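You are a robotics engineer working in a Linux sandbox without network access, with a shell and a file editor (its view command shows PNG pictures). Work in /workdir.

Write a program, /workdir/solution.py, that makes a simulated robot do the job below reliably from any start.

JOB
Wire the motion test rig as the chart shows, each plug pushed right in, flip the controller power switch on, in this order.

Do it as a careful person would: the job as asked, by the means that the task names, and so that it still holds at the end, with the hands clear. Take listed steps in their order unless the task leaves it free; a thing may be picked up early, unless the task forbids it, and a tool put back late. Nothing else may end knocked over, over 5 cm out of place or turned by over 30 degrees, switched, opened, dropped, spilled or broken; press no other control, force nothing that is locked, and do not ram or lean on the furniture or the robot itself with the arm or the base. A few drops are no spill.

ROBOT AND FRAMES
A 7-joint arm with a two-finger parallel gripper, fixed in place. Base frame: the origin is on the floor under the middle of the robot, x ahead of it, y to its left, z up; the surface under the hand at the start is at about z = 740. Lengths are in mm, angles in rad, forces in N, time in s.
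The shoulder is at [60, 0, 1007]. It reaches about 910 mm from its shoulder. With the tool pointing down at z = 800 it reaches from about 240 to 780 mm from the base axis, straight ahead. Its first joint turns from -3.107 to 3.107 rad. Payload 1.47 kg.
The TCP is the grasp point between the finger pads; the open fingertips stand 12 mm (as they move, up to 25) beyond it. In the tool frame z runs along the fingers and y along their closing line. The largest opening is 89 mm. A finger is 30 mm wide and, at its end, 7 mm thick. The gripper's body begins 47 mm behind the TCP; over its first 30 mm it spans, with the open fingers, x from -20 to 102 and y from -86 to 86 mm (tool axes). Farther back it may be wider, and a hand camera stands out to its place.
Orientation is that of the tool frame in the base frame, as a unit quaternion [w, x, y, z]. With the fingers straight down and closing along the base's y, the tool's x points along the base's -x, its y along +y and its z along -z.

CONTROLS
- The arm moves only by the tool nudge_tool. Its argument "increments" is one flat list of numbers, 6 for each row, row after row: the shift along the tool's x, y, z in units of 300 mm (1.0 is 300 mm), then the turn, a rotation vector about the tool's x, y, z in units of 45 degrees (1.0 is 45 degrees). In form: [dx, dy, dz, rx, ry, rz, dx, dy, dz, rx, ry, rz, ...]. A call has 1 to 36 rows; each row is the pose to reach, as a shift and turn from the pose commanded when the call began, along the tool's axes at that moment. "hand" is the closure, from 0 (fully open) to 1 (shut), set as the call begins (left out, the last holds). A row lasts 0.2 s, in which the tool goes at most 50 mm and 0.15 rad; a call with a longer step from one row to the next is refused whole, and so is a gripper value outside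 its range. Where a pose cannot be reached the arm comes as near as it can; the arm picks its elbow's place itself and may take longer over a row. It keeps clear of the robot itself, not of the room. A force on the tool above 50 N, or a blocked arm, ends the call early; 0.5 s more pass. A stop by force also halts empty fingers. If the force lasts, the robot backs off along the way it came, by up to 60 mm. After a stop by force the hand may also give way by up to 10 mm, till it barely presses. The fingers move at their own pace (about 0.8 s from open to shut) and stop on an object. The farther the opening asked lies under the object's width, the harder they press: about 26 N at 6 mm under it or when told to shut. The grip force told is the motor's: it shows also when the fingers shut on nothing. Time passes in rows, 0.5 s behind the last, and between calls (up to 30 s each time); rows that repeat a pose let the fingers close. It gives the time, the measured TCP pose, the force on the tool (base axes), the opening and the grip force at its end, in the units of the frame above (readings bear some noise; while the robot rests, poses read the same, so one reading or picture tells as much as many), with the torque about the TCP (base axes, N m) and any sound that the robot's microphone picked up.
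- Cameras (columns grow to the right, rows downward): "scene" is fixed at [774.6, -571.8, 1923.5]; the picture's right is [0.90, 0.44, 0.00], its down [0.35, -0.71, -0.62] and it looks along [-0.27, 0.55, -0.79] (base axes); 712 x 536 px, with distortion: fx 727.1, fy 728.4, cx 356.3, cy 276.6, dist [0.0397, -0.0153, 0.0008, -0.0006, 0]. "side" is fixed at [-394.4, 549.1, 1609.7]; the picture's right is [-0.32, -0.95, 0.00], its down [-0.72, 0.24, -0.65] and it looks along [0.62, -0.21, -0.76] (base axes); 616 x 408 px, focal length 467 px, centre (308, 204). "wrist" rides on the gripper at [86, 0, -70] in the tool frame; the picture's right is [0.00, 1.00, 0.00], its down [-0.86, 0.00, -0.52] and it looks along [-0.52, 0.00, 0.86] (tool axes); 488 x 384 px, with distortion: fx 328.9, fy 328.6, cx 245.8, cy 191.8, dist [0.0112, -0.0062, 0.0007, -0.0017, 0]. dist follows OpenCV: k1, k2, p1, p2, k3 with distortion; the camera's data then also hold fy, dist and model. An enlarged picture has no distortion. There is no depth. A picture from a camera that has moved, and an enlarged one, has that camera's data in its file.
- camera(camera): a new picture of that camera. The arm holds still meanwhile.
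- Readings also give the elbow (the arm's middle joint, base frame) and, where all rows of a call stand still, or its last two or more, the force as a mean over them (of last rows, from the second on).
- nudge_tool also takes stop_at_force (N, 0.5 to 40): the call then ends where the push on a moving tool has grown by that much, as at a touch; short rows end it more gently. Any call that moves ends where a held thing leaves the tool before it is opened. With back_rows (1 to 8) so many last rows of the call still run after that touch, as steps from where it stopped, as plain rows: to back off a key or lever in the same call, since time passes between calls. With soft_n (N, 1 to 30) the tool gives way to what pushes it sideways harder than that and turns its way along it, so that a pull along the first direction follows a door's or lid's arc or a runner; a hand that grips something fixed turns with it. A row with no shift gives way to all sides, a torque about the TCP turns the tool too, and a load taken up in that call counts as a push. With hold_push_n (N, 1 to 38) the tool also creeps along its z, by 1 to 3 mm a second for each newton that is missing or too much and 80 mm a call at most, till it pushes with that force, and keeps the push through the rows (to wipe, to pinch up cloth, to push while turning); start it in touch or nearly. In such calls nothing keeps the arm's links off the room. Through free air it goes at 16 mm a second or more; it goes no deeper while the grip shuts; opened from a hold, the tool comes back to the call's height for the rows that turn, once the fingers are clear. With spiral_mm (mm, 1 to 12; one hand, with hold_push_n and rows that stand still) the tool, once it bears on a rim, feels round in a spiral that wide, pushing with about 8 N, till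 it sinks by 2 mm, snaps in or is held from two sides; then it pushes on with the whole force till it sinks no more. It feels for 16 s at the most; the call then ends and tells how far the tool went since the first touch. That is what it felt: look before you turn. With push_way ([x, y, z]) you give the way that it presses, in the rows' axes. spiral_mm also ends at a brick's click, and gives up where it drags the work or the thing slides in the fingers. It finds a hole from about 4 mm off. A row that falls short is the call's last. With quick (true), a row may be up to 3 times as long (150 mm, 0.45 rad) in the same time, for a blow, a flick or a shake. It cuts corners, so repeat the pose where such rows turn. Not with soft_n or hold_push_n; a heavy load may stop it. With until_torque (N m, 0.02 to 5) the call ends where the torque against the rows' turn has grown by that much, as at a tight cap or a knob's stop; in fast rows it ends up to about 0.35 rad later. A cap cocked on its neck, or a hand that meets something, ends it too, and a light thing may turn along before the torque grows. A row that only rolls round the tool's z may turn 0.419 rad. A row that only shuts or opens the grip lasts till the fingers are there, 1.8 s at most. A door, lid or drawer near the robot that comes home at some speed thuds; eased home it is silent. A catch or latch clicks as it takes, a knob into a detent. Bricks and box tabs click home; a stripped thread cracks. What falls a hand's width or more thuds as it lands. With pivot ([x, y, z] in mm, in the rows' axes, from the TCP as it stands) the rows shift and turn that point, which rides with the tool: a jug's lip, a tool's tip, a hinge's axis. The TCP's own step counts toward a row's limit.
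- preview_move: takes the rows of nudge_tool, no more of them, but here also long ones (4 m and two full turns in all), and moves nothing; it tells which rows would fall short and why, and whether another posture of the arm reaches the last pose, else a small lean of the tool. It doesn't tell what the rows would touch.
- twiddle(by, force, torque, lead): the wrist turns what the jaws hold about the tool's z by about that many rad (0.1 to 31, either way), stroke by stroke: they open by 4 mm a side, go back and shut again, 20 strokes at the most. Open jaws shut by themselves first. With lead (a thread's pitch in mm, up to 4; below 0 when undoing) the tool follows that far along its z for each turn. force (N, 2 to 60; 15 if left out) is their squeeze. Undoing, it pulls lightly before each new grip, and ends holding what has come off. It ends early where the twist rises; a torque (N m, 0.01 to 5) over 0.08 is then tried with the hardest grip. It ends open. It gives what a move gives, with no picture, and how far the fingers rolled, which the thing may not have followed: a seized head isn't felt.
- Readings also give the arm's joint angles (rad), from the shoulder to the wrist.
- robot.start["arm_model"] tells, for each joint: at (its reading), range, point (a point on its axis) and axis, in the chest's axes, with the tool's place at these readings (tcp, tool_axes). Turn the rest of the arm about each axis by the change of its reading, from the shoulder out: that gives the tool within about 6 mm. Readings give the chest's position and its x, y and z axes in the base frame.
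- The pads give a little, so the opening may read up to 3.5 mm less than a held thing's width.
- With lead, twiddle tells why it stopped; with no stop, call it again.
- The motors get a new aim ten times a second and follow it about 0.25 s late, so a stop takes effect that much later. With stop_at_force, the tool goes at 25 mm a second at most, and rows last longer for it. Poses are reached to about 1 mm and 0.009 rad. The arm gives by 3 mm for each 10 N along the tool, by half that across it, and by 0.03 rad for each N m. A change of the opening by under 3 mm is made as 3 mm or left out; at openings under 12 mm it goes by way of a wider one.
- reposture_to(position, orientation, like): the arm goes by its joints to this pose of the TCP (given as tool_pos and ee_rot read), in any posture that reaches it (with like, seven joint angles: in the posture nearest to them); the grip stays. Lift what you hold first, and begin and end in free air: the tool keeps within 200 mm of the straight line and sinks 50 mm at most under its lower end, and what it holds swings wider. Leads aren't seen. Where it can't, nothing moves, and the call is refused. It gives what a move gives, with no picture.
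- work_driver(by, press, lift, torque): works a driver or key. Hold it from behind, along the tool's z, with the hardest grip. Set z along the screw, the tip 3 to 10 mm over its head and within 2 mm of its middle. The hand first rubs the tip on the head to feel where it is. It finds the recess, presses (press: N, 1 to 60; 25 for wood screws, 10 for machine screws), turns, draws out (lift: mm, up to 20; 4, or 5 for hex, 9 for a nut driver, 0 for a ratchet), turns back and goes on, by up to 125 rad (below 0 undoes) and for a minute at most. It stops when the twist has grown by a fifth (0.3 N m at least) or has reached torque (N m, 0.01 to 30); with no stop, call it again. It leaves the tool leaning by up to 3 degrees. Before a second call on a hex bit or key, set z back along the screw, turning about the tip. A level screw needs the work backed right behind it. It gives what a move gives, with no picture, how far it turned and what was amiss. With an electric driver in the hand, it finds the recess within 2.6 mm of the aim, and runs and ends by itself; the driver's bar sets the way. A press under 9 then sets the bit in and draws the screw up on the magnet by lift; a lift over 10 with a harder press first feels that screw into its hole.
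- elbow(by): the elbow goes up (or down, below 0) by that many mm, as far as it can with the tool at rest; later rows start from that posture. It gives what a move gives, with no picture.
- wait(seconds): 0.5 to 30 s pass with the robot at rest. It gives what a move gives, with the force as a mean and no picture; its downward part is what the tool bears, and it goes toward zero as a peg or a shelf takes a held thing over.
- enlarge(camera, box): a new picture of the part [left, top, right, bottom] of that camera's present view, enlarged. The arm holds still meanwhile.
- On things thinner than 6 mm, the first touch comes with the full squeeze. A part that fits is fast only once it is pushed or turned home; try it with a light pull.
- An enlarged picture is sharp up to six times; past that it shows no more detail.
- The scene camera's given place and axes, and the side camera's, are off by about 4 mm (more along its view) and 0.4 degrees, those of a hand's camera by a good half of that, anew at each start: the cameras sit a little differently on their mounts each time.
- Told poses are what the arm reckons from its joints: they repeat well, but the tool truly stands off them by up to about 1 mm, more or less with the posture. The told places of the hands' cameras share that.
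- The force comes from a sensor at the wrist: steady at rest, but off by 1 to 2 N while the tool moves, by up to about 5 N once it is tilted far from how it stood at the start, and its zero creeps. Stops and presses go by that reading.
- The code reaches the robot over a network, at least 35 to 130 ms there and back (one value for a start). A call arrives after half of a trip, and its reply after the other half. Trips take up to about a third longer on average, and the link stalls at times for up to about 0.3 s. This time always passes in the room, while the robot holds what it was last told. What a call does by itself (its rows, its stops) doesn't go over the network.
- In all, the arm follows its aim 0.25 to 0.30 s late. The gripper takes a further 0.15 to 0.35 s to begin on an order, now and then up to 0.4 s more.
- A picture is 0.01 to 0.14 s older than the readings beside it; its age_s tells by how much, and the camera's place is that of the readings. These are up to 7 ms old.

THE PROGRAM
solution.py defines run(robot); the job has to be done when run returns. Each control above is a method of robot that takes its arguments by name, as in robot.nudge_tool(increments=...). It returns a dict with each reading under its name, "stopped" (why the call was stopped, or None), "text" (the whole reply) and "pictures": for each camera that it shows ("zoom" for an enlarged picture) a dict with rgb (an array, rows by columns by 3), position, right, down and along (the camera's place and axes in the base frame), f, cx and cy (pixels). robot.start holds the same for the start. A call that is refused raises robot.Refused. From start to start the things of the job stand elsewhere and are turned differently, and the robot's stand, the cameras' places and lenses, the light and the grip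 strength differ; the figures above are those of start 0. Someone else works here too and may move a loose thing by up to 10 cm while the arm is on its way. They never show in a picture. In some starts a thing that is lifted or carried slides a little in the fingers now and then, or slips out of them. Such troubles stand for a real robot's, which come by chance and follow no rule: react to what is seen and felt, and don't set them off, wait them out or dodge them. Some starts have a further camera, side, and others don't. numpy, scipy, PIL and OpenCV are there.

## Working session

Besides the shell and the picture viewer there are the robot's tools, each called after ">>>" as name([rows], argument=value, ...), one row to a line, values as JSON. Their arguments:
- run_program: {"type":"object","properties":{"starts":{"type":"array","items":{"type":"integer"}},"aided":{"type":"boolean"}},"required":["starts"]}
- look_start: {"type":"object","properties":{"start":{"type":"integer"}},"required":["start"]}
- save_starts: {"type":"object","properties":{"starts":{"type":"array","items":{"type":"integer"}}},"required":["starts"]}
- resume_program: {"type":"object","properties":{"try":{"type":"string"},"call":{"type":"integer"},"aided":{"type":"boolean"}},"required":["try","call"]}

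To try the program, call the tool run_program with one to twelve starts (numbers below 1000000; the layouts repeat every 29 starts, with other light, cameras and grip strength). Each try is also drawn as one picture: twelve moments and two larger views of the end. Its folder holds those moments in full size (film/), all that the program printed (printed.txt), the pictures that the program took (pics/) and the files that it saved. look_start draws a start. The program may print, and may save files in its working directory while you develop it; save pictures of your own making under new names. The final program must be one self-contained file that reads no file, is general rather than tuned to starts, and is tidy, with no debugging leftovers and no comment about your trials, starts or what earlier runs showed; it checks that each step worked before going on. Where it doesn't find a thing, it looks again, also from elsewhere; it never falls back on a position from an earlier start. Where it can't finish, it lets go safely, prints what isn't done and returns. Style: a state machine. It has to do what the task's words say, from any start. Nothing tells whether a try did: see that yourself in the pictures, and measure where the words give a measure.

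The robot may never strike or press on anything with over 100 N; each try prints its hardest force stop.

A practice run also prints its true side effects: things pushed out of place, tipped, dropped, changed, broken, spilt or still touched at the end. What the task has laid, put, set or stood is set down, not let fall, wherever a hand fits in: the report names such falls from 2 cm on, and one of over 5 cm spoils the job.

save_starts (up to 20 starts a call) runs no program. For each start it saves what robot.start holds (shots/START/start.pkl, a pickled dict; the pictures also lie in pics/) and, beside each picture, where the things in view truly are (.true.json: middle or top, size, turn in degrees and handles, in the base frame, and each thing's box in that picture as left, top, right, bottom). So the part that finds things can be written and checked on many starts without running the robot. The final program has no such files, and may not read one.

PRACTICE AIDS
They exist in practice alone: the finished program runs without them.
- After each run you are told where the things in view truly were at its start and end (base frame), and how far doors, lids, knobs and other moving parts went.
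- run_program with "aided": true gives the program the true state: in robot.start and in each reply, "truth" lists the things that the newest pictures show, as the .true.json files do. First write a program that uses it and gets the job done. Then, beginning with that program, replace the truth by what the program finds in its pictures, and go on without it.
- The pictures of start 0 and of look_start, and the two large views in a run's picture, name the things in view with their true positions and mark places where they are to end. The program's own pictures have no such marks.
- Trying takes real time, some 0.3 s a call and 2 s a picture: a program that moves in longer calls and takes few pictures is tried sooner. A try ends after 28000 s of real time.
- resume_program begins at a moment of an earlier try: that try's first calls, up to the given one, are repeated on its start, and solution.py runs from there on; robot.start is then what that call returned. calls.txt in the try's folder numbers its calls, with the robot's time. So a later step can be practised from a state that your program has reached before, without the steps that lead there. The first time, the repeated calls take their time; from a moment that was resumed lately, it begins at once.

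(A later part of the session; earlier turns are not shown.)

```bash
cd /workdir; ls; wc -l src/*.py; cat dev/mk.sh; cat src/00_head.py src/05_job.py src/10_geom.py src/20_arm.py
```

```text
__pycache__
dev
old
pics
runs
shots
solution.py
src
start0
view
   20 src/00_head.py
   24 src/05_job.py
  153 src/10_geom.py
  133 src/20_arm.py
   94 src/30_vision.py
  127 src/40_rig.py
  196 src/50_plugs.py
  138 src/60_table.py
  205 src/70_plan.py
  382 src/80_job.py
 1472 total
#!/bin/bash
cd /workdir; cat src/*.py | sed 's/^        print(f"{self.plug.colour} plug is in.*$//' > solution.py; cat dev/trace.py >> solution.py; python3 -m py_compile solution.py
"""Wire the motion test rig as its chart shows, then switch the controller on.

Lengths are in mm, angles in rad, forces in N.  Rig coordinates are (u, v, z):
u runs to the left along the row of sockets, v into the rig, z is the height.
"""
import functools
import itertools
from collections import Counter
from dataclasses import dataclass, field

import cv2
import numpy as np
from scipy import ndimage
from scipy.optimize import least_squares, minimize
from scipy.spatial import ConvexHull, cKDTree
from scipy.spatial.transform import Rotation

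UP = np.array([0.0, 0.0, 1.0])
TABLE_Z = 740.0

# The chart: each lead joins a controller socket and a device.  The numbers say
# about where those sockets lie along the rig, measured from the power switch.
CHART = {
    "red": (("controller X", 168), ("X motor", 342)),
    "green": (("controller Y", 124), ("Y motor", 254)),
    "blue": (("controller FAN", 80), ("fan", -88)),
    "white": (("controller STOP", 36), ("end stop", -163)),
    "yellow": (("controller PROBE", -8), ("bed probe", -233)),
}
SOCKET_COLOUR = {name: colour for colour, ends in CHART.items() for name, _ in ends}
HOUSINGS = {"red": 342, "green": 254, "blue": -88, "purple": -233}
SOCKET_Z = TABLE_Z + 38.0
PLATE_HALF = (12.0, 10.0)


# A plug's own frame: x toward the tip, origin in the middle of the body's front face.
PLUG_WIDTH = {"red": 15.0, "green": 15.0, "blue": 14.0, "white": 14.0, "yellow": 14.0}
TIPS = {    # length, half width, half height
    "red": (14.0, 5.8, 4.0), "green": (14.0, 5.8, 4.0), "blue": (10.0, 2.65, 2.65),
    "white": (15.0, 1.65, 1.65), "yellow": (15.0, 1.65, 1.65)}
SQUARE_TIPPED = ("red", "green")
PLUG_LENGTH, PLUG_HEIGHT, PLUG_CHAMFER, SLEEVE_LENGTH = 24.0, 14.0, 2.0, 8.0
LYING_Z = TABLE_Z + PLUG_HEIGHT / 2


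# ---------------------------------------------------------------- geometry

def unit(v):
    v = np.asarray(v, float)
    return v / np.linalg.norm(v)


def wrap(angle):
    return (angle + np.pi) % (2 * np.pi) - np.pi


def level(heading):
    return np.array([np.cos(heading), np.sin(heading), 0.0])


def turn(axis, angle):
    x, y, z = axis
    k = np.array([[0, -z, y], [z, 0, -x], [-y, x, 0]])
    return np.eye(3) + np.sin(angle) * k + (1 - np.cos(angle)) * k @ k


def rotvec(matrix):
    return Rotation.from_matrix(matrix).as_rotvec()


def at_height(point, z):
    return np.array([point[0], point[1], z], float)


def tool_axes(heading, pitch=0.0, roll=0.0):
    """Fingers down, the camera's side of the hand toward heading.  Pitch swings
    the fingertips forward; roll, about the heading, swings them to the left."""
    ahead, left = level(heading), level(heading + np.pi / 2)
    return turn(ahead, roll) @ turn(left, -pitch) @ np.column_stack([ahead, -left, -UP])


def heading_of(axes):
    return np.arctan2(axes[1, 0], axes[0, 0])


def pose_of(reply):
    w, x, y, z = reply["ee_rot"]
    return np.array(reply["tool_pos"], float), Rotation.from_quat([x, y, z, w]).as_matrix()


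class View:
    """A picture with its camera's place, axes and lens."""

    def __init__(self, data):
        self.rgb = np.ascontiguousarray(data["rgb"], np.uint8)
        self.origin = np.array(data["position"], float)
        self.axes = np.array([unit(data[k]) for k in ("right", "down", "along")])
        self.focal = np.array([data["f"], data.get("fy", data["f"])], float)
        self.centre = np.array([data["cx"], data["cy"]], float)
        self.dist = np.array(data.get("dist", np.zeros(5)), float)
        self.size = np.array(self.rgb.shape[1::-1])

    def _distort(self, n):
        k1, k2, p1, p2, k3 = self.dist[:5]
        x, y = n[..., 0], n[..., 1]
        r2 = np.minimum(x * x + y * y, 2.0)
        gain = 1 + r2 * (k1 + r2 * (k2 + r2 * k3))
        return np.stack([x * gain + 2 * p1 * x * y + p2 * (r2 + 2 * x * x),
                         y * gain + p1 * (r2 + 2 * y * y) + 2 * p2 * x * y], -1)

    def project(self, points):
        """Pixel coordinates in which whole numbers are the pixels' middles."""
        c = (np.asarray(points, float) - self.origin) @ self.axes.T
        n = c[..., :2] / np.maximum(c[..., 2:], 1.0)
        return (self._distort(n) if self.dist.any() else n) * self.focal + self.centre - 0.5

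    def rays(self, pixels):
        seen = (np.asarray(pixels, float) + 0.5 - self.centre) / self.focal
        n = seen.copy()
        for _ in range(5):
            n += seen - self._distort(n)
        return n @ self.axes[:2] + self.axes[2]

    def on_level(self, pixels, z):
        rays = self.rays(pixels)
        return self.origin + rays * (z - self.origin[2]) / np.minimum(rays[..., 2:], -1e-3)

    def shows(self, points, border=0):
        px = self.project(points)
        return ((px >= border) & (px <= self.size - 1 - border)).all(-1)

    def pixel_rays(self):
        return self.rays(np.stack(np.meshgrid(*map(np.arange, self.size)), -1))

    def sample(self, image, points):
        """The image's values at the projections of a 2-D array of points."""
        px = self.project(points).astype(np.float32)
        return cv2.remap(image, px[..., 0], px[..., 1], cv2.INTER_LINEAR, borderValue=0)


class Kinematics:
    """The arm's joints, from the model told at the start."""

    def __init__(self, start):
        model, chest = start["arm_model"], np.array(start["chest position"])
        axes = np.array(start["chest axes"], float)
        self.rest = np.array(model["at"])
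        self.limits = np.array(model["range"])
        self.points = np.array(model["point"]) @ axes + chest
        self.axes = np.array([unit(a) for a in model["axis"]]) @ axes
        self.tcp = np.array(model["tcp"]) @ axes + chest
        self.tool = (np.array(model["tool_axes"]) @ axes).T
        self.shoulder = self.points[1]

    def forward(self, joints):
        rot, shift, points, axes = np.eye(3), np.zeros(3), [], []
        for point, axis, angle in zip(self.points, self.axes, joints - self.rest):
            points.append(rot @ point + shift)
            axes.append(rot @ axis)
            step = turn(axis, angle)
            shift = shift + rot @ (point - step @ point)
            rot = rot @ step
        return rot @ self.tcp + shift, rot @ self.tool, np.array(points), np.array(axes)

    def solve(self, position, axes, guess, margin=0.08):
        """Joint angles near guess for this pose, or None."""
        low, high = self.limits[:, 0] + margin, self.limits[:, 1] - margin
        low[3] = 0.6    # keeps the elbow bent
        joints = np.clip(guess, low, high)
        for _ in range(40):
            tcp, tool, points, spins = self.forward(joints)
            error = np.r_[position - tcp, 300 * rotvec(axes @ tool.T)]
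            if np.linalg.norm(error) < 0.3:
                return joints
            jacobian = np.vstack([np.cross(spins, tcp - points).T, 300 * spins.T])
            free = np.ones(7, bool)
            for _ in range(3):
                j = jacobian * free
                step = j.T @ np.linalg.solve(j @ j.T + 25 * np.eye(6), error)
                stuck = ((joints <= low) & (step < 0)) | ((joints >= high) & (step > 0))
                if not stuck.any():
                    break
                free &= ~stuck
            joints = np.clip(joints + step * min(1, 0.3 / (np.abs(step).max() + 1e-9)), low, high)
        return None

    def azimuth(self, position):
        return np.arctan2(position[1] - self.shoulder[1], position[0] - self.shoulder[0])

    def spin(self, position, axes):
        """The last joint's angle for this pose with the elbow straight up."""
        return wrap(self.azimuth(position) - heading_of(axes))

    def posture(self, position, axes):
        """An elbow-up posture for this pose, or None."""
        guess = np.array([self.azimuth(position), 0.4, 0, 1.7, 0, 0.9, self.spin(position, axes)])
        return self.solve(position, axes, guess)

# --------------------------------------------------------------------- arm

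FULL_OPENING = 89.0
CAMERA_AT = np.array([86.0, 0.0, -70.0])    # tool frame
MAX_ROWS = 36
TRAVEL_Z = TABLE_Z + 165.0    # the fingers pass over the whole rig


class Arm:
    """Moves in base coordinates, and pictures from the hand's camera."""

    def __init__(self, robot):
        self.robot = robot
        self.kin = Kinematics(robot.start)
        self.reply = robot.start
        self.position, self.axes = pose_of(robot.start)    # as commanded
        self.mount = np.zeros(6)    # the camera's shift and turn on its mount, tool frame
        self.lens = View(robot.start["pictures"]["wrist"])

    @property
    def joints(self):
        return np.array(self.reply["joint angles"], float)

    @property
    def opening(self):
        return self.reply["gripper_width"]

    @property
    def force(self):
        return np.array(self.reply["ft_force"], float)

    def measured(self):
        return pose_of(self.reply)

    def resync(self):
        self.position, self.axes = self.measured()

    def send(self, poses, **options):
        """One call through these poses; True unless it was stopped."""
        rows = [np.r_[(p - self.position) @ self.axes / 300, rotvec(self.axes.T @ a) / (np.pi / 4)]
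                for p, a in poses]
        self.reply = self.robot.nudge_tool(increments=np.ravel(rows).tolist(), **options)
        if self.reply["stopped"]:
            self.resync()
            return False
        self.position, self.axes = poses[-1]
        return True

    def follow(self, path, step=48.0, swing=0.14, **options):
        """Straight lines through the poses of path; True unless stopped."""
        poses, (p0, a0) = [], (self.position, self.axes)
        for p1, a1 in path:
            spin = rotvec(a0.T @ a1)
            count = int(max(np.linalg.norm(p1 - p0) / step, np.linalg.norm(spin) / swing)) + 1
            poses += [(p0 + (p1 - p0) * k, a0 @ Rotation.from_rotvec(spin * k).as_matrix())
                      for k in np.arange(1, count + 1) / count]
            p0, a0 = p1, a1
        return all(self.send(poses[i:i + MAX_ROWS], **options) for i in range(0, len(poses), MAX_ROWS))

    def move(self, position, axes=None, **options):
        return self.follow([(np.array(position, float), self.axes if axes is None else axes)], **options)

    def arc(self, position, axes):
        """Poses on the straight line to this one, turning the way round that
        keeps the last joint within its range."""
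        kin, start = self.kin, self.position
        spin = self.joints[6] + wrap(kin.spin(start, self.axes) - self.joints[6])
        angle = wrap(kin.azimuth(position) - kin.azimuth(start)) + spin - kin.spin(position, axes)
        lean = rotvec(self.axes.T @ turn(UP, -angle) @ axes)
        return [(start + (position - start) * k,
                 turn(UP, angle * k) @ self.axes @ Rotation.from_rotvec(lean * k).as_matrix())
                for k in np.linspace(0, 1, int(abs(angle)) + 2)[1:]]

    def travel(self, position, axes):
        """Take the empty hand over the rig's top to this pose."""
        if self.position[2] < TRAVEL_Z - 1 and not self.move(at_height(self.position, TRAVEL_Z), step=25):
            return False
        above = at_height(position, max(position[2], TRAVEL_Z))
        return self.follow(self.arc(above, axes) + [(position, axes)]) and self.settle(3.0)

    def settle(self, within=0.6):
        """In free air, take out what the tool stands off the commanded pose."""
        goal = self.position, self.axes
        for attempt in range(4):
            position, axes = self.measured()
            off = np.linalg.norm(goal[0] - position), np.linalg.norm(rotvec(axes.T @ goal[1]))
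            if off[0] < within and off[1] < 0.02 * within:
                return True
            self.resync()
            if attempt == 3 or off[0] > 15 or off[1] > 0.12:
                break
            if not self.move(*goal):
                return False
        return off[0] < 2.0 and off[1] < 0.03

    def set_opening(self, width):
        return self.send([(self.position, self.axes)], hand=float(np.clip(1 - width / FULL_OPENING, 0, 1)))

    def reposture(self, position, axes, joints):
        x, y, z, w = Rotation.from_matrix(axes).as_quat().tolist()
        try:
            self.reply = self.robot.reposture_to(position=position.tolist(), orientation=[w, x, y, z],
                                                 like=joints.tolist())
        except self.robot.Refused:
            return False
        self.resync()
        return not self.reply["stopped"]

    def remount(self, view):
        axes = view.tool[1]
        view.origin = view.origin + axes @ self.mount[:3]
        view.axes = view.axes @ Rotation.from_rotvec(axes @ self.mount[3:]).as_matrix().T
        return view

    def _view(self, picture):
        view = View(picture)
        view.tool, view.opening = self.measured(), self.opening
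        return self.remount(view)

    def look(self):
        return self._view(self.robot.camera(camera="wrist")["pictures"]["wrist"])

    def look_closely(self, point, zoom):
        """An enlarged picture around a point."""
        position, axes = self.measured()
        start_position, start_axes = pose_of(self.robot.start)
        middle = self.lens.project(start_position + start_axes @ ((point - position) @ axes))
        half = self.lens.size / (2 * zoom)
        middle = np.clip(middle, half, self.lens.size - half)
        box = [int(round(v)) for v in np.r_[middle - half, middle + half]]
        return self._view(self.robot.enlarge(camera="wrist", box=box)["pictures"]["zoom"])
```

```bash
cd /workdir; cat src/30_vision.py src/40_rig.py
```

```text
# ------------------------------------------------------------------ vision

def table_colour(view):
    """The table's brown as this picture renders it."""
    px = view.rgb[::3, ::3].reshape(-1, 3).astype(np.float32) + 1
    red, blue = np.log(px[:, 0] / px[:, 1]), np.log(px[:, 2] / px[:, 1])
    brown = (red > 0.1) & (red < 0.45) & (blue < -0.16) & (blue > -0.55) & (px[:, 1] > 45)
    return np.median(px[brown], 0) if brown.sum() > 200 else np.array([125.0, 100.0, 76.0])


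def colour_maps(view):
    """For each colour, how far each pixel has it: 0 for the table, 1 for a plug."""
    rgb = cv2.GaussianBlur(view.rgb.astype(np.float32), (0, 0), 0.6) + 3
    ratio = np.log(rgb / (table_colour(view) + 3)).astype(np.float32)
    a, b, light = ratio[..., 0] - ratio[..., 1], ratio[..., 2] - ratio[..., 1], ratio.max(-1)

    def ramp(x, low, high):
        return np.clip((x - low) / (high - low), 0, 1)

    lit = ramp(light, -1.1, -0.8)
    return {
        "red": ramp(a, 0.15, 0.6) * ramp(a - b, 0.05, 0.3) * ramp(b, -0.5, -0.3) * lit,
        "green": ramp(-a, 0.3, 0.7) * ramp(b, 0.15, 0.0) * lit,
        "blue": ramp(b - a, 0.55, 1.1) * ramp(b, 0.2, 0.4) * ramp(-a, 0.15, 0.35) * lit,
        "yellow": ramp(-b, 0.15, 0.6) * ramp(np.abs(a), 0.4, 0.25) * ramp(light, -0.6, -0.3),
        "white": (ramp(ratio[..., 2], 0.25, 0.7) * ramp(ratio[..., 0], -0.05, 0.2) * ramp(-a, 0.03, 0.09)
                  * ramp(np.hypot(a + 0.17, b - 0.2), 0.3, 0.2)),
        "purple": ramp(b, 0.4, 0.7) * ramp(a, -0.1, 0.05) * lit,
        "table": ramp(np.hypot(a, b), 0.16, 0.09) * ramp(light, -0.9, -0.6) * ramp(light, 0.5, 0.35),
    }


def pixel_normals(view, points, along, outward):
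    """Where edge points show, and unit vectors across their edges."""
    px = view.project(points)
    tangent = view.project(points + along) - px
    normals = tangent[:, ::-1] * [1, -1] / np.linalg.norm(tangent, axis=1, keepdims=True)
    flip = np.sign(((view.project(points + outward) - px) * normals).sum(1, keepdims=True))
    return px, normals * np.where(flip == 0, 1, flip)


def strongest_rise(image, px, normals, reach):
    """Distance along each normal to where the image rises fastest, and that slope."""
    steps = np.arange(-reach, reach + 0.01, 0.25)
    line = (px[:, None] + steps[:, None] * normals[:, None]).astype(np.float32)
    profile = cv2.remap(image, line[..., 0], line[..., 1], cv2.INTER_CUBIC, borderMode=cv2.BORDER_REPLICATE)
    slope = ndimage.gaussian_filter1d(profile, 3.0, axis=1, order=1, mode="nearest") * 4
    best, rows = np.clip(slope.argmax(1), 1, len(steps) - 2), np.arange(len(px))
    before, peak, after = (slope[rows, best + k] for k in (-1, 0, 1))
    shift = np.clip(0.5 * (before - after) / np.minimum(before - 2 * peak + after, -1e-9), -1, 1)
    return steps[best] + 0.25 * shift, peak


def finger_outline(opening):
    """Points on the outline of the fully open fingers, with the directions
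    along and out of their edges, in the tool frame."""
    edges = []
    for s in (-1, 1):
        inner, outer = s * opening / 2, s * (opening / 2 + 7.35)
        for start, end, out in (
                ([10, inner, 11.7], [-10, inner, 11.7], [0, -s, 0]),
                ([-14.85, inner, 7], [-14.85, inner, -10], [0, -s, 0]),
                ([15, outer, 8], [15, outer, -1], [0, s, 0]),
                ([14.7, inner + 3.5 * s, 11.5], [14.7, inner + 6 * s, 11.5], [1, 0, 1])):
            edges += [(p, unit(np.subtract(end, start)), out) for p in np.linspace(start, end, 12)]
    return [np.array(column, float) for column in zip(*edges)]


def fit_mount(views):
    """The wrist camera's true place on the hand, from the open fingers in these pictures."""
    view = views[0]
    image = np.max([v.rgb.astype(np.float32).mean(-1) for v in views], 0)
    position, axes = view.tool
    points, along, outward = (x @ axes.T for x in finger_outline(view.opening))
    camera = position + axes @ CAMERA_AT

    def apparent(mount):
        spin = Rotation.from_rotvec(axes @ mount[3:]).as_matrix()
        return (position + points - camera - axes @ mount[:3]) @ spin + camera

    mount = np.zeros(6)
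    for reach in (18, 5, 3):
        px, normals = pixel_normals(view, apparent(mount), along, outward)
        offset, slope = strongest_rise(image, px, normals, reach)
        seen, weight = px + offset[:, None] * normals, np.clip(slope / 12, 0, 1) ** 2

        def residuals(m):
            misfit = ((view.project(apparent(m)) - seen) * normals).sum(1)
            return np.r_[weight * misfit, m[:3] / 6, m[3:] / 0.004]

        mount = least_squares(residuals, mount, loss="soft_l1", f_scale=0.5, x_scale=[1] * 3 + [0.01] * 3).x
    return mount


# --------------------------------------------------------------------- rig

@dataclass
class Rig:
    origin: np.ndarray      # on the floor, under the sockets' face, level with the switch
    heading: float          # into the face
    sockets: dict = field(default_factory=dict)

    @property
    def axes(self):
        return np.array([level(self.heading + np.pi / 2), level(self.heading), UP])

    def local(self, points):
        return (np.asarray(points, float) - self.origin) @ self.axes.T

    def world(self, points):
        return self.origin + np.asarray(points, float) @ self.axes


def housings_in(view):
    """Middles of the coloured blobs that are about as big as a device."""
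    maps, found = colour_maps(view), []
    for colour in HOUSINGS:
        mask = (maps[colour] > 0.4).astype(np.uint8)
        depth = cv2.distanceTransform(cv2.morphologyEx(mask, cv2.MORPH_CLOSE, np.ones((3, 3))), cv2.DIST_L2, 3)
        count, labels, stats, middles = cv2.connectedComponentsWithStats((depth > 1.5).astype(np.uint8))
        for k in np.flatnonzero(stats[1:, cv2.CC_STAT_AREA] > 40) + 1:
            point = view.on_level(middles[k], SOCKET_Z)
            scale = (point - view.origin) @ view.axes[2] / view.focal[0]
            if (np.hypot(*point[:2]) < 1100 and 900 < stats[k, cv2.CC_STAT_AREA] * scale ** 2 < 9000
                    and depth[labels == k].max() * scale > 9):
                found.append((colour, point))
    return found


def locate_rig(views):
    """A first idea of the rig's place, from the row of coloured devices."""
    blobs = [blob for view in views for blob in housings_in(view)]
    best, best_score = None, 0
    for (c0, p0), (c1, p1) in itertools.permutations(blobs, 2):
        span = HOUSINGS[c1] - HOUSINGS[c0]
        if span < 300 or abs(np.linalg.norm(p1 - p0) - span) > 50:
            continue
        left = unit(p1 - p0)
        zero = (p0 + p1 - left * (HOUSINGS[c0] + HOUSINGS[c1])) / 2
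        agree = [(c, p) for c, p in blobs if np.linalg.norm(zero + left * HOUSINGS[c] - p) < 40]
        colours = len({c for c, _ in agree})
        if colours >= 3 and np.cross(zero, left)[2] > 0 and 100 * colours + len(agree) > best_score:
            best, best_score = agree, 100 * colours + len(agree)
    if best is None:
        return None
    left, zero = np.polyfit([HOUSINGS[c] for c, _ in best], [p for _, p in best], 1)
    heading = np.arctan2(left[1], left[0]) - np.pi / 2
    return Rig(at_height(zero - 18 * level(heading), 0), heading)


def trace_plate(view, image, middle, rig):
    """The middle of a socket's white plate from its four edges, or None."""
    left = rig.axes[0]
    spread = np.linspace(-0.75, 0.75, 7)[:, None]
    offsets, along, inward = [], [], []
    for across, run, (half, length) in ((left, UP, PLATE_HALF), (UP, left, PLATE_HALF[::-1])):
        for s in (-1, 1):
            offsets.append(s * half * across + spread * length * run)
            along.append(np.tile(run, (len(spread), 1)))
            inward.append(np.tile(-s * across, (len(spread), 1)))
    offsets, along, inward = map(np.vstack, (offsets, along, inward))
    for reach in (3.5, 2.0):
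        px, normals = pixel_normals(view, middle + offsets, along, inward)
        rise, slope = strongest_rise(image, px, normals, reach)
        design = np.column_stack([normals, np.abs(inward[:, 2]), 1 - np.abs(inward[:, 2])])
        fit = np.linalg.lstsq(design, rise, rcond=None)[0]
        middle = view.on_level(view.project(middle) + fit[:2], SOCKET_Z)
    if np.std(rise - design @ fit) > 0.35 or np.abs(fit[2:]).max() > 1.2 or slope.min() < 2:
        return None
    return middle


def plates_in(view, rig):
    """Middles of the socket plates that show whole in this picture."""
    image = view.rgb.min(-1).astype(np.float32)
    u, z = np.meshgrid(np.arange(-340.0, 440.0), np.arange(-45.0, 45.0))
    face = rig.world(np.stack([u, np.zeros_like(u), SOCKET_Z + z], -1))
    flat = view.sample(image, face)
    tu, tz = np.abs(np.meshgrid(np.arange(-17, 18), np.arange(-13, 14)))
    plate = (tu <= PLATE_HALF[0]) & (tz <= PLATE_HALF[1])
    match = np.max([cv2.matchTemplate(flat, cv2.GaussianBlur((plate & ~hole).astype(np.float32), (0, 0), 1.0),
                                      cv2.TM_CCOEFF_NORMED)
                    for hole in (np.hypot(tu, tz) < 3.5, (tu < 7) & (tz < 6))], 0)
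    found = []
    for row, column in np.argwhere((match > 0.6) & (match == ndimage.maximum_filter(match, 21))):
        point = face[row + 13, column + 17]
        if view.shows(point, 25):
            middle = trace_plate(view, image, view.on_level(view.project(point), SOCKET_Z), rig)
            if middle is not None:
                found.append(middle)
    return found


def measure_rig(views, rough):
    """The rig with those of its sockets that these pictures show, or None."""
    seen = [(point, view) for view in views for point in plates_in(view, rough)]
    if len(seen) < 5:
        return None
    local = rough.local([point for point, _ in seen])
    slope = np.median([(a[1] - b[1]) / (a[0] - b[0]) for a, b in itertools.combinations(local, 2)
                       if abs(a[0] - b[0]) > 60] or [0.0])
    depth = np.median(local[:, 1] - slope * local[:, 0])
    in_row = np.abs(local[:, 1] - slope * local[:, 0] - depth) < 4
    if np.ptp(local[in_row, 0]) > 100:
        slope, depth = np.polyfit(local[in_row, 0], local[in_row, 1], 1)
    rig = Rig(rough.world([0, depth, 0]), rough.heading - np.arctan(slope))
    seen = [item for item, keep in zip(seen, in_row) if keep]
    us = rig.local([point for point, _ in seen])[:, 0]
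    controller = np.array([ends[0][1] for ends in CHART.values()])
    shifts = np.arange(-40, 40, 0.5)
    misfit = [np.minimum(np.abs(controller[:, None] + s - us).min(1), 6).sum() for s in shifts]
    shift = shifts[np.argmin(misfit)]
    rig.origin, us = rig.world([shift, 0, 0]), us - shift
    for number, (name, about) in enumerate(end for ends in CHART.values() for end in ends):
        near = [seen[k] for k in np.flatnonzero(np.abs(us - about) < (20 if number % 2 else 5))]
        if near:
            weights = [np.linalg.norm(point - view.origin) ** -6 for point, view in near]
            rig.sockets[name] = np.average([point for point, _ in near], 0, weights)
    return rig
```

```bash
cd /workdir; cat src/50_plugs.py src/60_table.py
```

```text
# ------------------------------------------------------------------- plugs

@dataclass
class Plug:
    """A plug lying on the table."""
    colour: str
    face: np.ndarray
    heading: float
    score: float

    @property
    def middle(self):
        return self.face - level(self.heading) * PLUG_LENGTH / 2

    def local(self, points):
        return (points - self.face) @ turn(UP, self.heading)


@functools.lru_cache(maxsize=None)
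def plug_corners(colour):
    """The corners of what shows in the plug's colour: a square tip hides the
    lower front, and white shows only where the light falls."""
    half = np.array([PLUG_LENGTH, PLUG_WIDTH[colour], PLUG_HEIGHT]) / 2
    return np.array([(half - PLUG_CHAMFER * (1 - keep)) * (x, y, z) - [half[0], 0, 0]
                     for x, y, z in itertools.product((-1, 1), repeat=3) for keep in np.eye(3)
                     if z > 0 or not (colour == "white" or (colour in SQUARE_TIPPED and x > 0 and keep[0]))])


def plug_outline(view, colour, face, axes, count=40):
    """Points of the body that make its outline in this picture, their pixels,
    and the outward normals there."""
    corners = face + plug_corners(colour) @ axes.T
    px = view.project(corners)
    ring = ConvexHull(px).vertices
    ring = np.r_[ring, ring[0]]
    sides = np.diff(px[ring], axis=0)
    lengths = np.linalg.norm(sides, axis=1)
    run = np.r_[0, np.cumsum(lengths)]
    at = (np.arange(count) + 0.5) / count * run[-1]
    points = np.column_stack([np.interp(at, run, corners[ring, k]) for k in range(3)])
    normals = (sides[:, ::-1] * [1, -1] / lengths[:, None])[np.searchsorted(run, at) - 1]
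    return points, view.project(points), normals


def values_at(image, px):
    px = np.asarray(px, np.float32)
    flat = px.reshape(-1, px.shape[-2], 2)
    return cv2.remap(image, flat[..., 0], flat[..., 1], cv2.INTER_LINEAR).reshape(px.shape[:-1] + image.shape[2:])


def plug_likeness(view, mask, colour, face, axes, shifts):
    """How well the colour mask shows a plug with its sleeve and no cord at its
    tip, for each shift in pixels."""
    points, px, normals = plug_outline(view, colour, face, axes)
    scale = view.focal[0] / ((face - view.origin) @ view.axes[2])
    local = (points - face) @ axes
    clear = (local[:, 0] > 4 - PLUG_LENGTH) | (np.abs(local[:, 1]) > 6)

    def mean(pixels):
        return values_at(mask, pixels + shifts[:, None]).mean(1)

    def on_axis(*xs):
        return view.project(face + np.array([(x, y, 0) for x in xs for y in (-1.8, 0, 1.8)]) @ axes.T)

    body = np.minimum(mean(px - 2.2 * scale * normals), mean(on_axis(-6, -12, -18)))
    around = mean((px + 2.6 * scale * normals)[clear])
    rear = -PLUG_LENGTH - SLEEVE_LENGTH
    return body - around + 0.4 * (mean(on_axis(rear + 3, rear, rear - 2)) - mean(on_axis(6, 9, 12, 17)))


def fit_outline(view, mask, colour, face, heading, free):
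    """Move the plug so that its outline meets the mask's edge.  free weighs
    the ways it may go: ahead, sideways and turning."""
    for reach in (3.0, 1.5, 1.2):
        axes = turn(UP, heading)
        points, px, normals = plug_outline(view, colour, face, axes, 64)
        scale = view.focal[0] / ((face - view.origin) @ view.axes[2])
        offset, slope = strongest_rise(mask, px, -normals, max(reach * scale, 1.5))
        weight = np.clip(slope / max(np.percentile(slope, 70), 1e-3), 0, 1) ** 2
        middle = face - axes[:, 0] * PLUG_LENGTH / 2
        ways = [axes[:, 0], axes[:, 1], np.cross(UP, points - middle) / 10]
        design = np.column_stack([((view.project(points + way) - px) * normals).sum(1) * f
                                  for way, f in zip(ways, free)] + [np.full(len(px), scale)]) / scale
        fit = least_squares(lambda x: np.r_[weight * (design @ x + offset / scale), 0.1 * x],
                            np.zeros(4), loss="cauchy", f_scale=0.4).x
        heading += fit[2] / 10
        face = middle + axes[:, :2] @ fit[:2] + level(heading) * PLUG_LENGTH / 2
    return face, heading


def plugs_in(view, maps, colour, hidden):
    """Plugs of this colour lying on the table, outside the hidden pixels."""
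    mask = np.where(hidden, 0, maps[colour]).astype(np.float32)
    ground = view.on_level(view.size / 2, LYING_Z)
    scale = view.focal[0] / np.linalg.norm(ground - view.origin)
    thick = cv2.GaussianBlur(mask, (0, 0), 4.5 * scale)
    peaks = np.argwhere((thick > 0.45) & (thick == cv2.dilate(thick, np.ones((int(8 * scale) * 2 + 1,) * 2))))
    ring = np.array([r * level(a) for r in (26, 34) for a in np.arange(0, 6.28, 0.3)])
    found = []
    for row, column in sorted(peaks, key=lambda p: -thick[p[0], p[1]])[:12]:
        middle = view.on_level([column, row], LYING_Z)
        around = (middle + ring)[view.shows(middle + ring)]
        if len(around) < 20 or values_at(maps["table"], view.project(around)).mean() < 0.25:
            continue
        step = view.focal[0] / ((middle - view.origin) @ view.axes[2])
        shifts = np.array(list(itertools.product(np.arange(-6, 6.1, 1.5) * step, repeat=2)))
        headings = np.arange(0, 2 * np.pi, np.pi / 16)
        scores = np.array([plug_likeness(view, mask, colour, middle + level(h) * PLUG_LENGTH / 2, turn(UP, h), shifts)
                           for h in headings])
        h, s = np.unravel_index(scores.argmax(), scores.shape)
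        if scores[h, s] < 0.55:
            continue
        face = view.on_level([column, row] + shifts[s], LYING_Z) + level(headings[h]) * PLUG_LENGTH / 2
        face, heading = fit_outline(view, mask, colour, face, headings[h], (1, 1, 1))
        score = plug_likeness(view, mask, colour, face, turn(UP, heading), np.zeros((1, 2)))[0]
        if score > 0.6 and view.shows(face - np.outer([-3, 34], level(heading)), 2).all():
            found.append(Plug(colour, face, wrap(heading), score))
    return found


def distinct(plugs):
    kept = []
    for plug in sorted(plugs, key=lambda p: -p.score):
        if all(np.linalg.norm(plug.middle - other.middle) > 13 for other in kept):
            kept.append(plug)
    return kept


def plug_edges(colour):
    """Points on those of the plug's edges that show from ahead and above,
    and the edges' directions."""
    c, top, lines = PLUG_CHAMFER, PLUG_HEIGHT / 2, []
    length, half_width, half_height = TIPS[colour]
    for s in (-1, 1):
        y, side, tip = s * (PLUG_WIDTH[colour] / 2 - c), s * PLUG_WIDTH[colour] / 2, s * half_width
        lines += [([-PLUG_LENGTH, 0, top - c], [-PLUG_LENGTH, y, top - c], 7), ([-c, 0, top], [-c, y, top], 6),
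                  ([0, 0, top - c], [0, y, top - c], 6), ([c - PLUG_LENGTH, y, top], [-c, y, top], 12),
                  ([-c, y, top], [-c, side, top - c], 2), ([0, y, top - c], [-c, side, top - c], 2),
                  ([-c, side, top - c], [-c, side, c - top], 4)]
        if colour in SQUARE_TIPPED:
            end = length - 3
            lines += [([2, tip, half_height], [end, tip, half_height], 6),
                      ([end, 0, half_height], [end, tip, half_height], 6)]
        else:
            lines += [([0, y, c - top], [-c, side, c - top], 2), ([0, tip + s, c - top], [0, y, c - top], 3),
                      ([length / 2, tip, 0], [length - 2, tip, 0], 5)]
    points = np.vstack([np.linspace(a, b, 2 * n + 1)[1::2] for a, b, n in lines])
    return points, np.vstack([np.tile(unit(np.subtract(b, a)), (n, 1)) for a, b, n in lines])


def held_axes(pitch):
    """A level plug's axes in the frame of a tool that is pitched so."""
    return np.diag([1.0, -1.0, -1.0]) @ turn([0, 1, 0], pitch)


def fit_held(view, colour, face, pitch):
    """Where the held plug sits in the tool frame, searched around the given
    place: its face, its pitch and how plainly its edges show (0 to 1)."""
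    position, axes = view.tool
    points, along = plug_edges(colour)
    pivot = np.array([-PLUG_LENGTH / 2, 0, 0])
    middle = face + held_axes(pitch) @ pivot
    ray = unit((middle - CAMERA_AT) * [1, 0, 1])
    ways = np.array([np.cross(ray, [0, 1, 0]), ray, [0, 1, 0]])
    shade = np.log(view.rgb.astype(np.float32) + 12)

    def slopes(blur):
        smooth = cv2.GaussianBlur(shade, (0, 0), blur)
        return np.dstack([np.gradient(smooth, axis=1), np.gradient(smooth, axis=0)]) * blur

    def contrast(field_, shifts, tilt):
        rot = axes @ held_axes(tilt)
        world = position + axes @ middle + (points - pivot) @ rot.T
        _, normals = pixel_normals(view, world, along @ rot.T, along @ rot.T)
        g = values_at(field_, view.project(world + (shifts @ ways @ axes.T)[:, None]))
        across = np.linalg.norm(g[..., :3] * normals[:, :1] + g[..., 3:] * normals[:, 1:], axis=-1)
        return (across / (across + 0.05)).mean(1)

    def surprise(shifts, tilt):
        """The plug seldom moves along the line of sight without moving across it too."""
        moved = 1.5 + np.abs(shifts[:, 0]) + 8 * abs(tilt - pitch)
        return 0.012 * (shifts[:, 1] / moved) ** 2 + 0.003 * moved

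    coarse, fine = slopes(2.5), slopes(1.3)
    shifts = np.array(list(itertools.product(np.arange(-9, 9, 0.33), (-6, -3, 0, 3, 6), np.arange(-2.4, 2.5, 0.4))))
    tilts = pitch + np.arange(-0.48, 0.49, 0.04)
    grid = np.array([contrast(coarse, shifts, tilt) - surprise(shifts, tilt) for tilt in tilts])
    fits = []
    for k in np.argsort(-grid.max(1))[:5]:
        start = np.r_[shifts[grid[k].argmax()], tilts[k]]
        simplex = np.vstack([start, start + np.diag([0.2, 1.0, 0.2, 0.02])])
        fits.append(minimize(lambda x: (surprise(x[None, :3], x[3]) - contrast(fine, x[None, :3], x[3]))[0], start,
                             method="Nelder-Mead", options={"initial_simplex": simplex, "xatol": 0.005, "fatol": 1e-4}))
    best = min(fits, key=lambda fit: fit.fun)
    return middle + best.x[:3] @ ways - held_axes(best.x[3]) @ pivot, best.x[3], -best.fun


# ------------------------------------------------------------------- table

# The rig's solid parts: u from, u to, v from, v to, height over the table.
BLOCKS = np.array([
    (-260, 372, 0, 85, 67),                                  # housings
    (-116, -60, 3, 62, 82), (-180, -146, 10, 50, 82),        # fan, end stop
    (-245, -221, 14, 46, 122), (-10, 10, 12, 48, 90),        # probe, switch
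    (231, 277, 7, 55, 108), (319, 365, 7, 55, 108),          # motors
    (245, 263, 20, 42, 126), (333, 351, 20, 42, 126),        # their shafts
    (-220, 380, 110, 400, 270),                              # chart
], float)
CORD_RADIUS = 2.5
CORD_Z = TABLE_Z + CORD_RADIUS
PAD_HALF, PAD_THICKNESS, FINGER_REACH = 15.0, 7.0, 25.3


def corners_of(blocks):
    return (np.column_stack([blocks[:, 0], blocks[:, 2], np.full(len(blocks), TABLE_Z - 50)]),
            np.column_stack([blocks[:, 1], blocks[:, 3], TABLE_Z + blocks[:, 4]]))


def gap_to(blocks, points):
    """How far the nearest of the points stays from the blocks."""
    low, high = corners_of(blocks)
    return np.maximum(low - points[:, None], points[:, None] - high).max(-1).min()


@functools.lru_cache(maxsize=None)
def hand_points(opening):
    """Points on the outside of the hand, in the tool frame."""
    points = []
    for z in np.r_[np.arange(FINGER_REACH, -72, -4), 17]:
        outer = np.interp(-z, [-17.1, -17, 22, 37, 47], [PAD_THICKNESS, 14.5, 17, 37, 51])
        spread = np.interp(-z, [22, 47], [opening / 2, 7 + opening / 4])
        depth = PAD_HALF if z > -18 else 20
        points += [(x, s * (spread + y), z) for x in np.linspace(-depth, depth, 5)
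                   for y in (0, outer / 2, outer) for s in (-1, 1)]
    points += [(s * x, y, z) for x, z in ((25, -48), (32, -62), (38, -76), (55, -86), (55, -120))
               for y in np.linspace(-51, 51, 11) for s in (-1, 1)]
    points += [(x, y, -62) for x in np.linspace(38, 109, 9) for y in (-20, -7, 7, 20)]
    return np.array(points)


def hidden_in(view, rig, blocks):
    """The pixels in which the fingers or the blocks hide the table."""
    rays, origin = view.pixel_rays()[::2, ::2] @ rig.axes.T, rig.local(view.origin)
    hidden = np.zeros(rays.shape[:2], bool)
    for low, high in zip(*corners_of(blocks)):
        low[2] = TABLE_Z + (high[2] - TABLE_Z - 18) * (high[1] <= 0)    # plugs in sockets overhang
        ends = (np.array([low - 1, high + 1]) - origin)[:, None, None] / (rays + 1e-9)
        hidden |= np.maximum(ends.min(0).max(-1), 0) < ends.max(0).min(-1)
    hidden = cv2.resize(hidden.astype(np.uint8), tuple(map(int, view.size)), interpolation=cv2.INTER_NEAREST)
    position, axes = view.tool
    reach = np.interp(view.opening, [26, 49, 89], [FINGER_REACH, 23, 12.3])
    for s in (-1, 1):
        finger = np.array([(x, s * (view.opening / 2 + y), z) for x in (-PAD_HALF, PAD_HALF)
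                           for y, z in ((0, reach), (8, reach), (15, reach - 8), (0, -30), (40, -30))])
        cv2.fillConvexPoly(hidden, cv2.convexHull(view.project(position + finger @ axes.T).astype(np.int32)), 1)
    return hidden > 0


class Table:
    """The loose plugs and the cords, as some pictures show them."""

    def __init__(self, views, rig, filled, mirages=()):
        self.rig, self.filled = rig, list(filled)
        us = [rig.local(rig.sockets[name])[0] for name in filled]
        self.blocks = np.vstack([BLOCKS] + [(u - 8, u + 8, -PLUG_LENGTH - SLEEVE_LENGTH, 0, 46) for u in us])
        plugs, cords = [], {colour: [] for colour in CHART}
        for view in views:
            maps, hidden = colour_maps(view), hidden_in(view, rig, self.blocks)
            near_table = cv2.blur(maps["table"], (2 * int(view.focal[0] / 40) + 1,) * 2) > 0.12
            for colour in CHART:
                plugs += plugs_in(view, maps, colour, hidden)
                points = view.on_level(np.argwhere((maps[colour] > 0.55) & near_table & ~hidden)[:, ::-1], CORD_Z)
                cords[colour].append(np.round(points / 2) * 2)
        self.plugs = distinct(plug for plug in plugs if plug.score > 0.95
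                              or all(np.linalg.norm(plug.middle - place) > 15 for place in mirages))
        self.plugs = [plug for colour in CHART for plug in self.plugs_of(colour)[:len(self.open_sockets(colour))]]
        self.cords = {colour: np.unique(np.vstack(points), axis=0) for colour, points in cords.items()}

    def open_sockets(self, colour):
        """This lead's empty sockets, from right to left."""
        return [name for name, _ in sorted(CHART[colour], key=lambda end: end[1]) if name not in self.filled]

    def plugs_of(self, colour):
        return [plug for plug in self.plugs if plug.colour == colour]

    def clearance(self, position, axes, opening, ignore=None):
        """How far the hand stays from the rig and from the plugs."""
        points = position + hand_points(opening) @ axes.T
        gaps = [gap_to(self.blocks, self.rig.local(points)) - 2]
        for plug in self.plugs:
            if plug is not ignore and np.linalg.norm(plug.middle - position) < 100:
                block = np.array([[-PLUG_LENGTH - SLEEVE_LENGTH, TIPS[plug.colour][0], -7.5, 7.5, PLUG_HEIGHT]])
                gaps.append(gap_to(block, plug.local(points) + LYING_Z * UP))
        return min(gaps)

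    def cords_at(self, frame, along, across, skip=None):
        """The area of cord on both sides of a frame's axis, within these ranges."""
        count = 0
        for colour, points in self.cords.items():
            if colour != skip:
                x, y, _ = frame.local(points).T
                count += ((x > along[0]) & (x < along[1]) & (abs(y) > across[0]) & (abs(y) < across[1])).sum()
        return 4 * count

    def trace(self, plug):
        """Places along the plug's cord, each heading toward the plug."""
        points, found, blind = self.cords[plug.colour][:, :2], [], 0
        heading = plug.heading
        here = at_height(plug.face - level(heading) * (PLUG_LENGTH + SLEEVE_LENGTH), LYING_Z)
        while len(found) < 62 and blind < 5:
            offsets = here[:2] - points
            angles = wrap(np.arctan2(offsets[:, 1], offsets[:, 0]) - heading)
            near = (abs(np.linalg.norm(offsets, axis=1) - 7) < 3) & (abs(angles) < 1.0)
            blind = 0 if near.sum() >= 3 else blind + 1
            if not blind:
                heading += np.median(angles[near])
            here = here - level(heading) * 6
            found.append(Plug(plug.colour, here, heading, float(not blind)))
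        return [Plug(b.colour, b.face, np.arctan2(*(a.face - c.face)[1::-1]), 1.0)
                for a, b, c in zip(found, found[2:], found[4:]) if a.score and b.score and c.score]


def gap_at_socket(view, rig, socket):
    """How far the plug stands out of this socket, or None if it is not there."""
    colour, mouth, axes = SOCKET_COLOUR[socket], rig.sockets[socket], turn(UP, rig.heading)
    mask = np.where(hidden_in(view, rig, BLOCKS[:1]), 0, colour_maps(view)[colour]).astype(np.float32)
    x, y = np.meshgrid(np.arange(-48, -6, 0.25), np.arange(-12, 12.1, 0.25))
    top = view.sample(mask, mouth + np.stack([x, y, np.full_like(x, PLUG_HEIGHT / 2 - PLUG_CHAMFER)], -1) @ axes.T)
    body = top[abs(abs(y[:, 0]) - 4.9) < 0.4].mean(0)    # beside the sleeve
    steps = np.cumsum(body[::-1] - 0.5)[::-1]
    if steps.max() < 4:
        return None
    return -x[0, steps.argmax()] - PLUG_LENGTH
```

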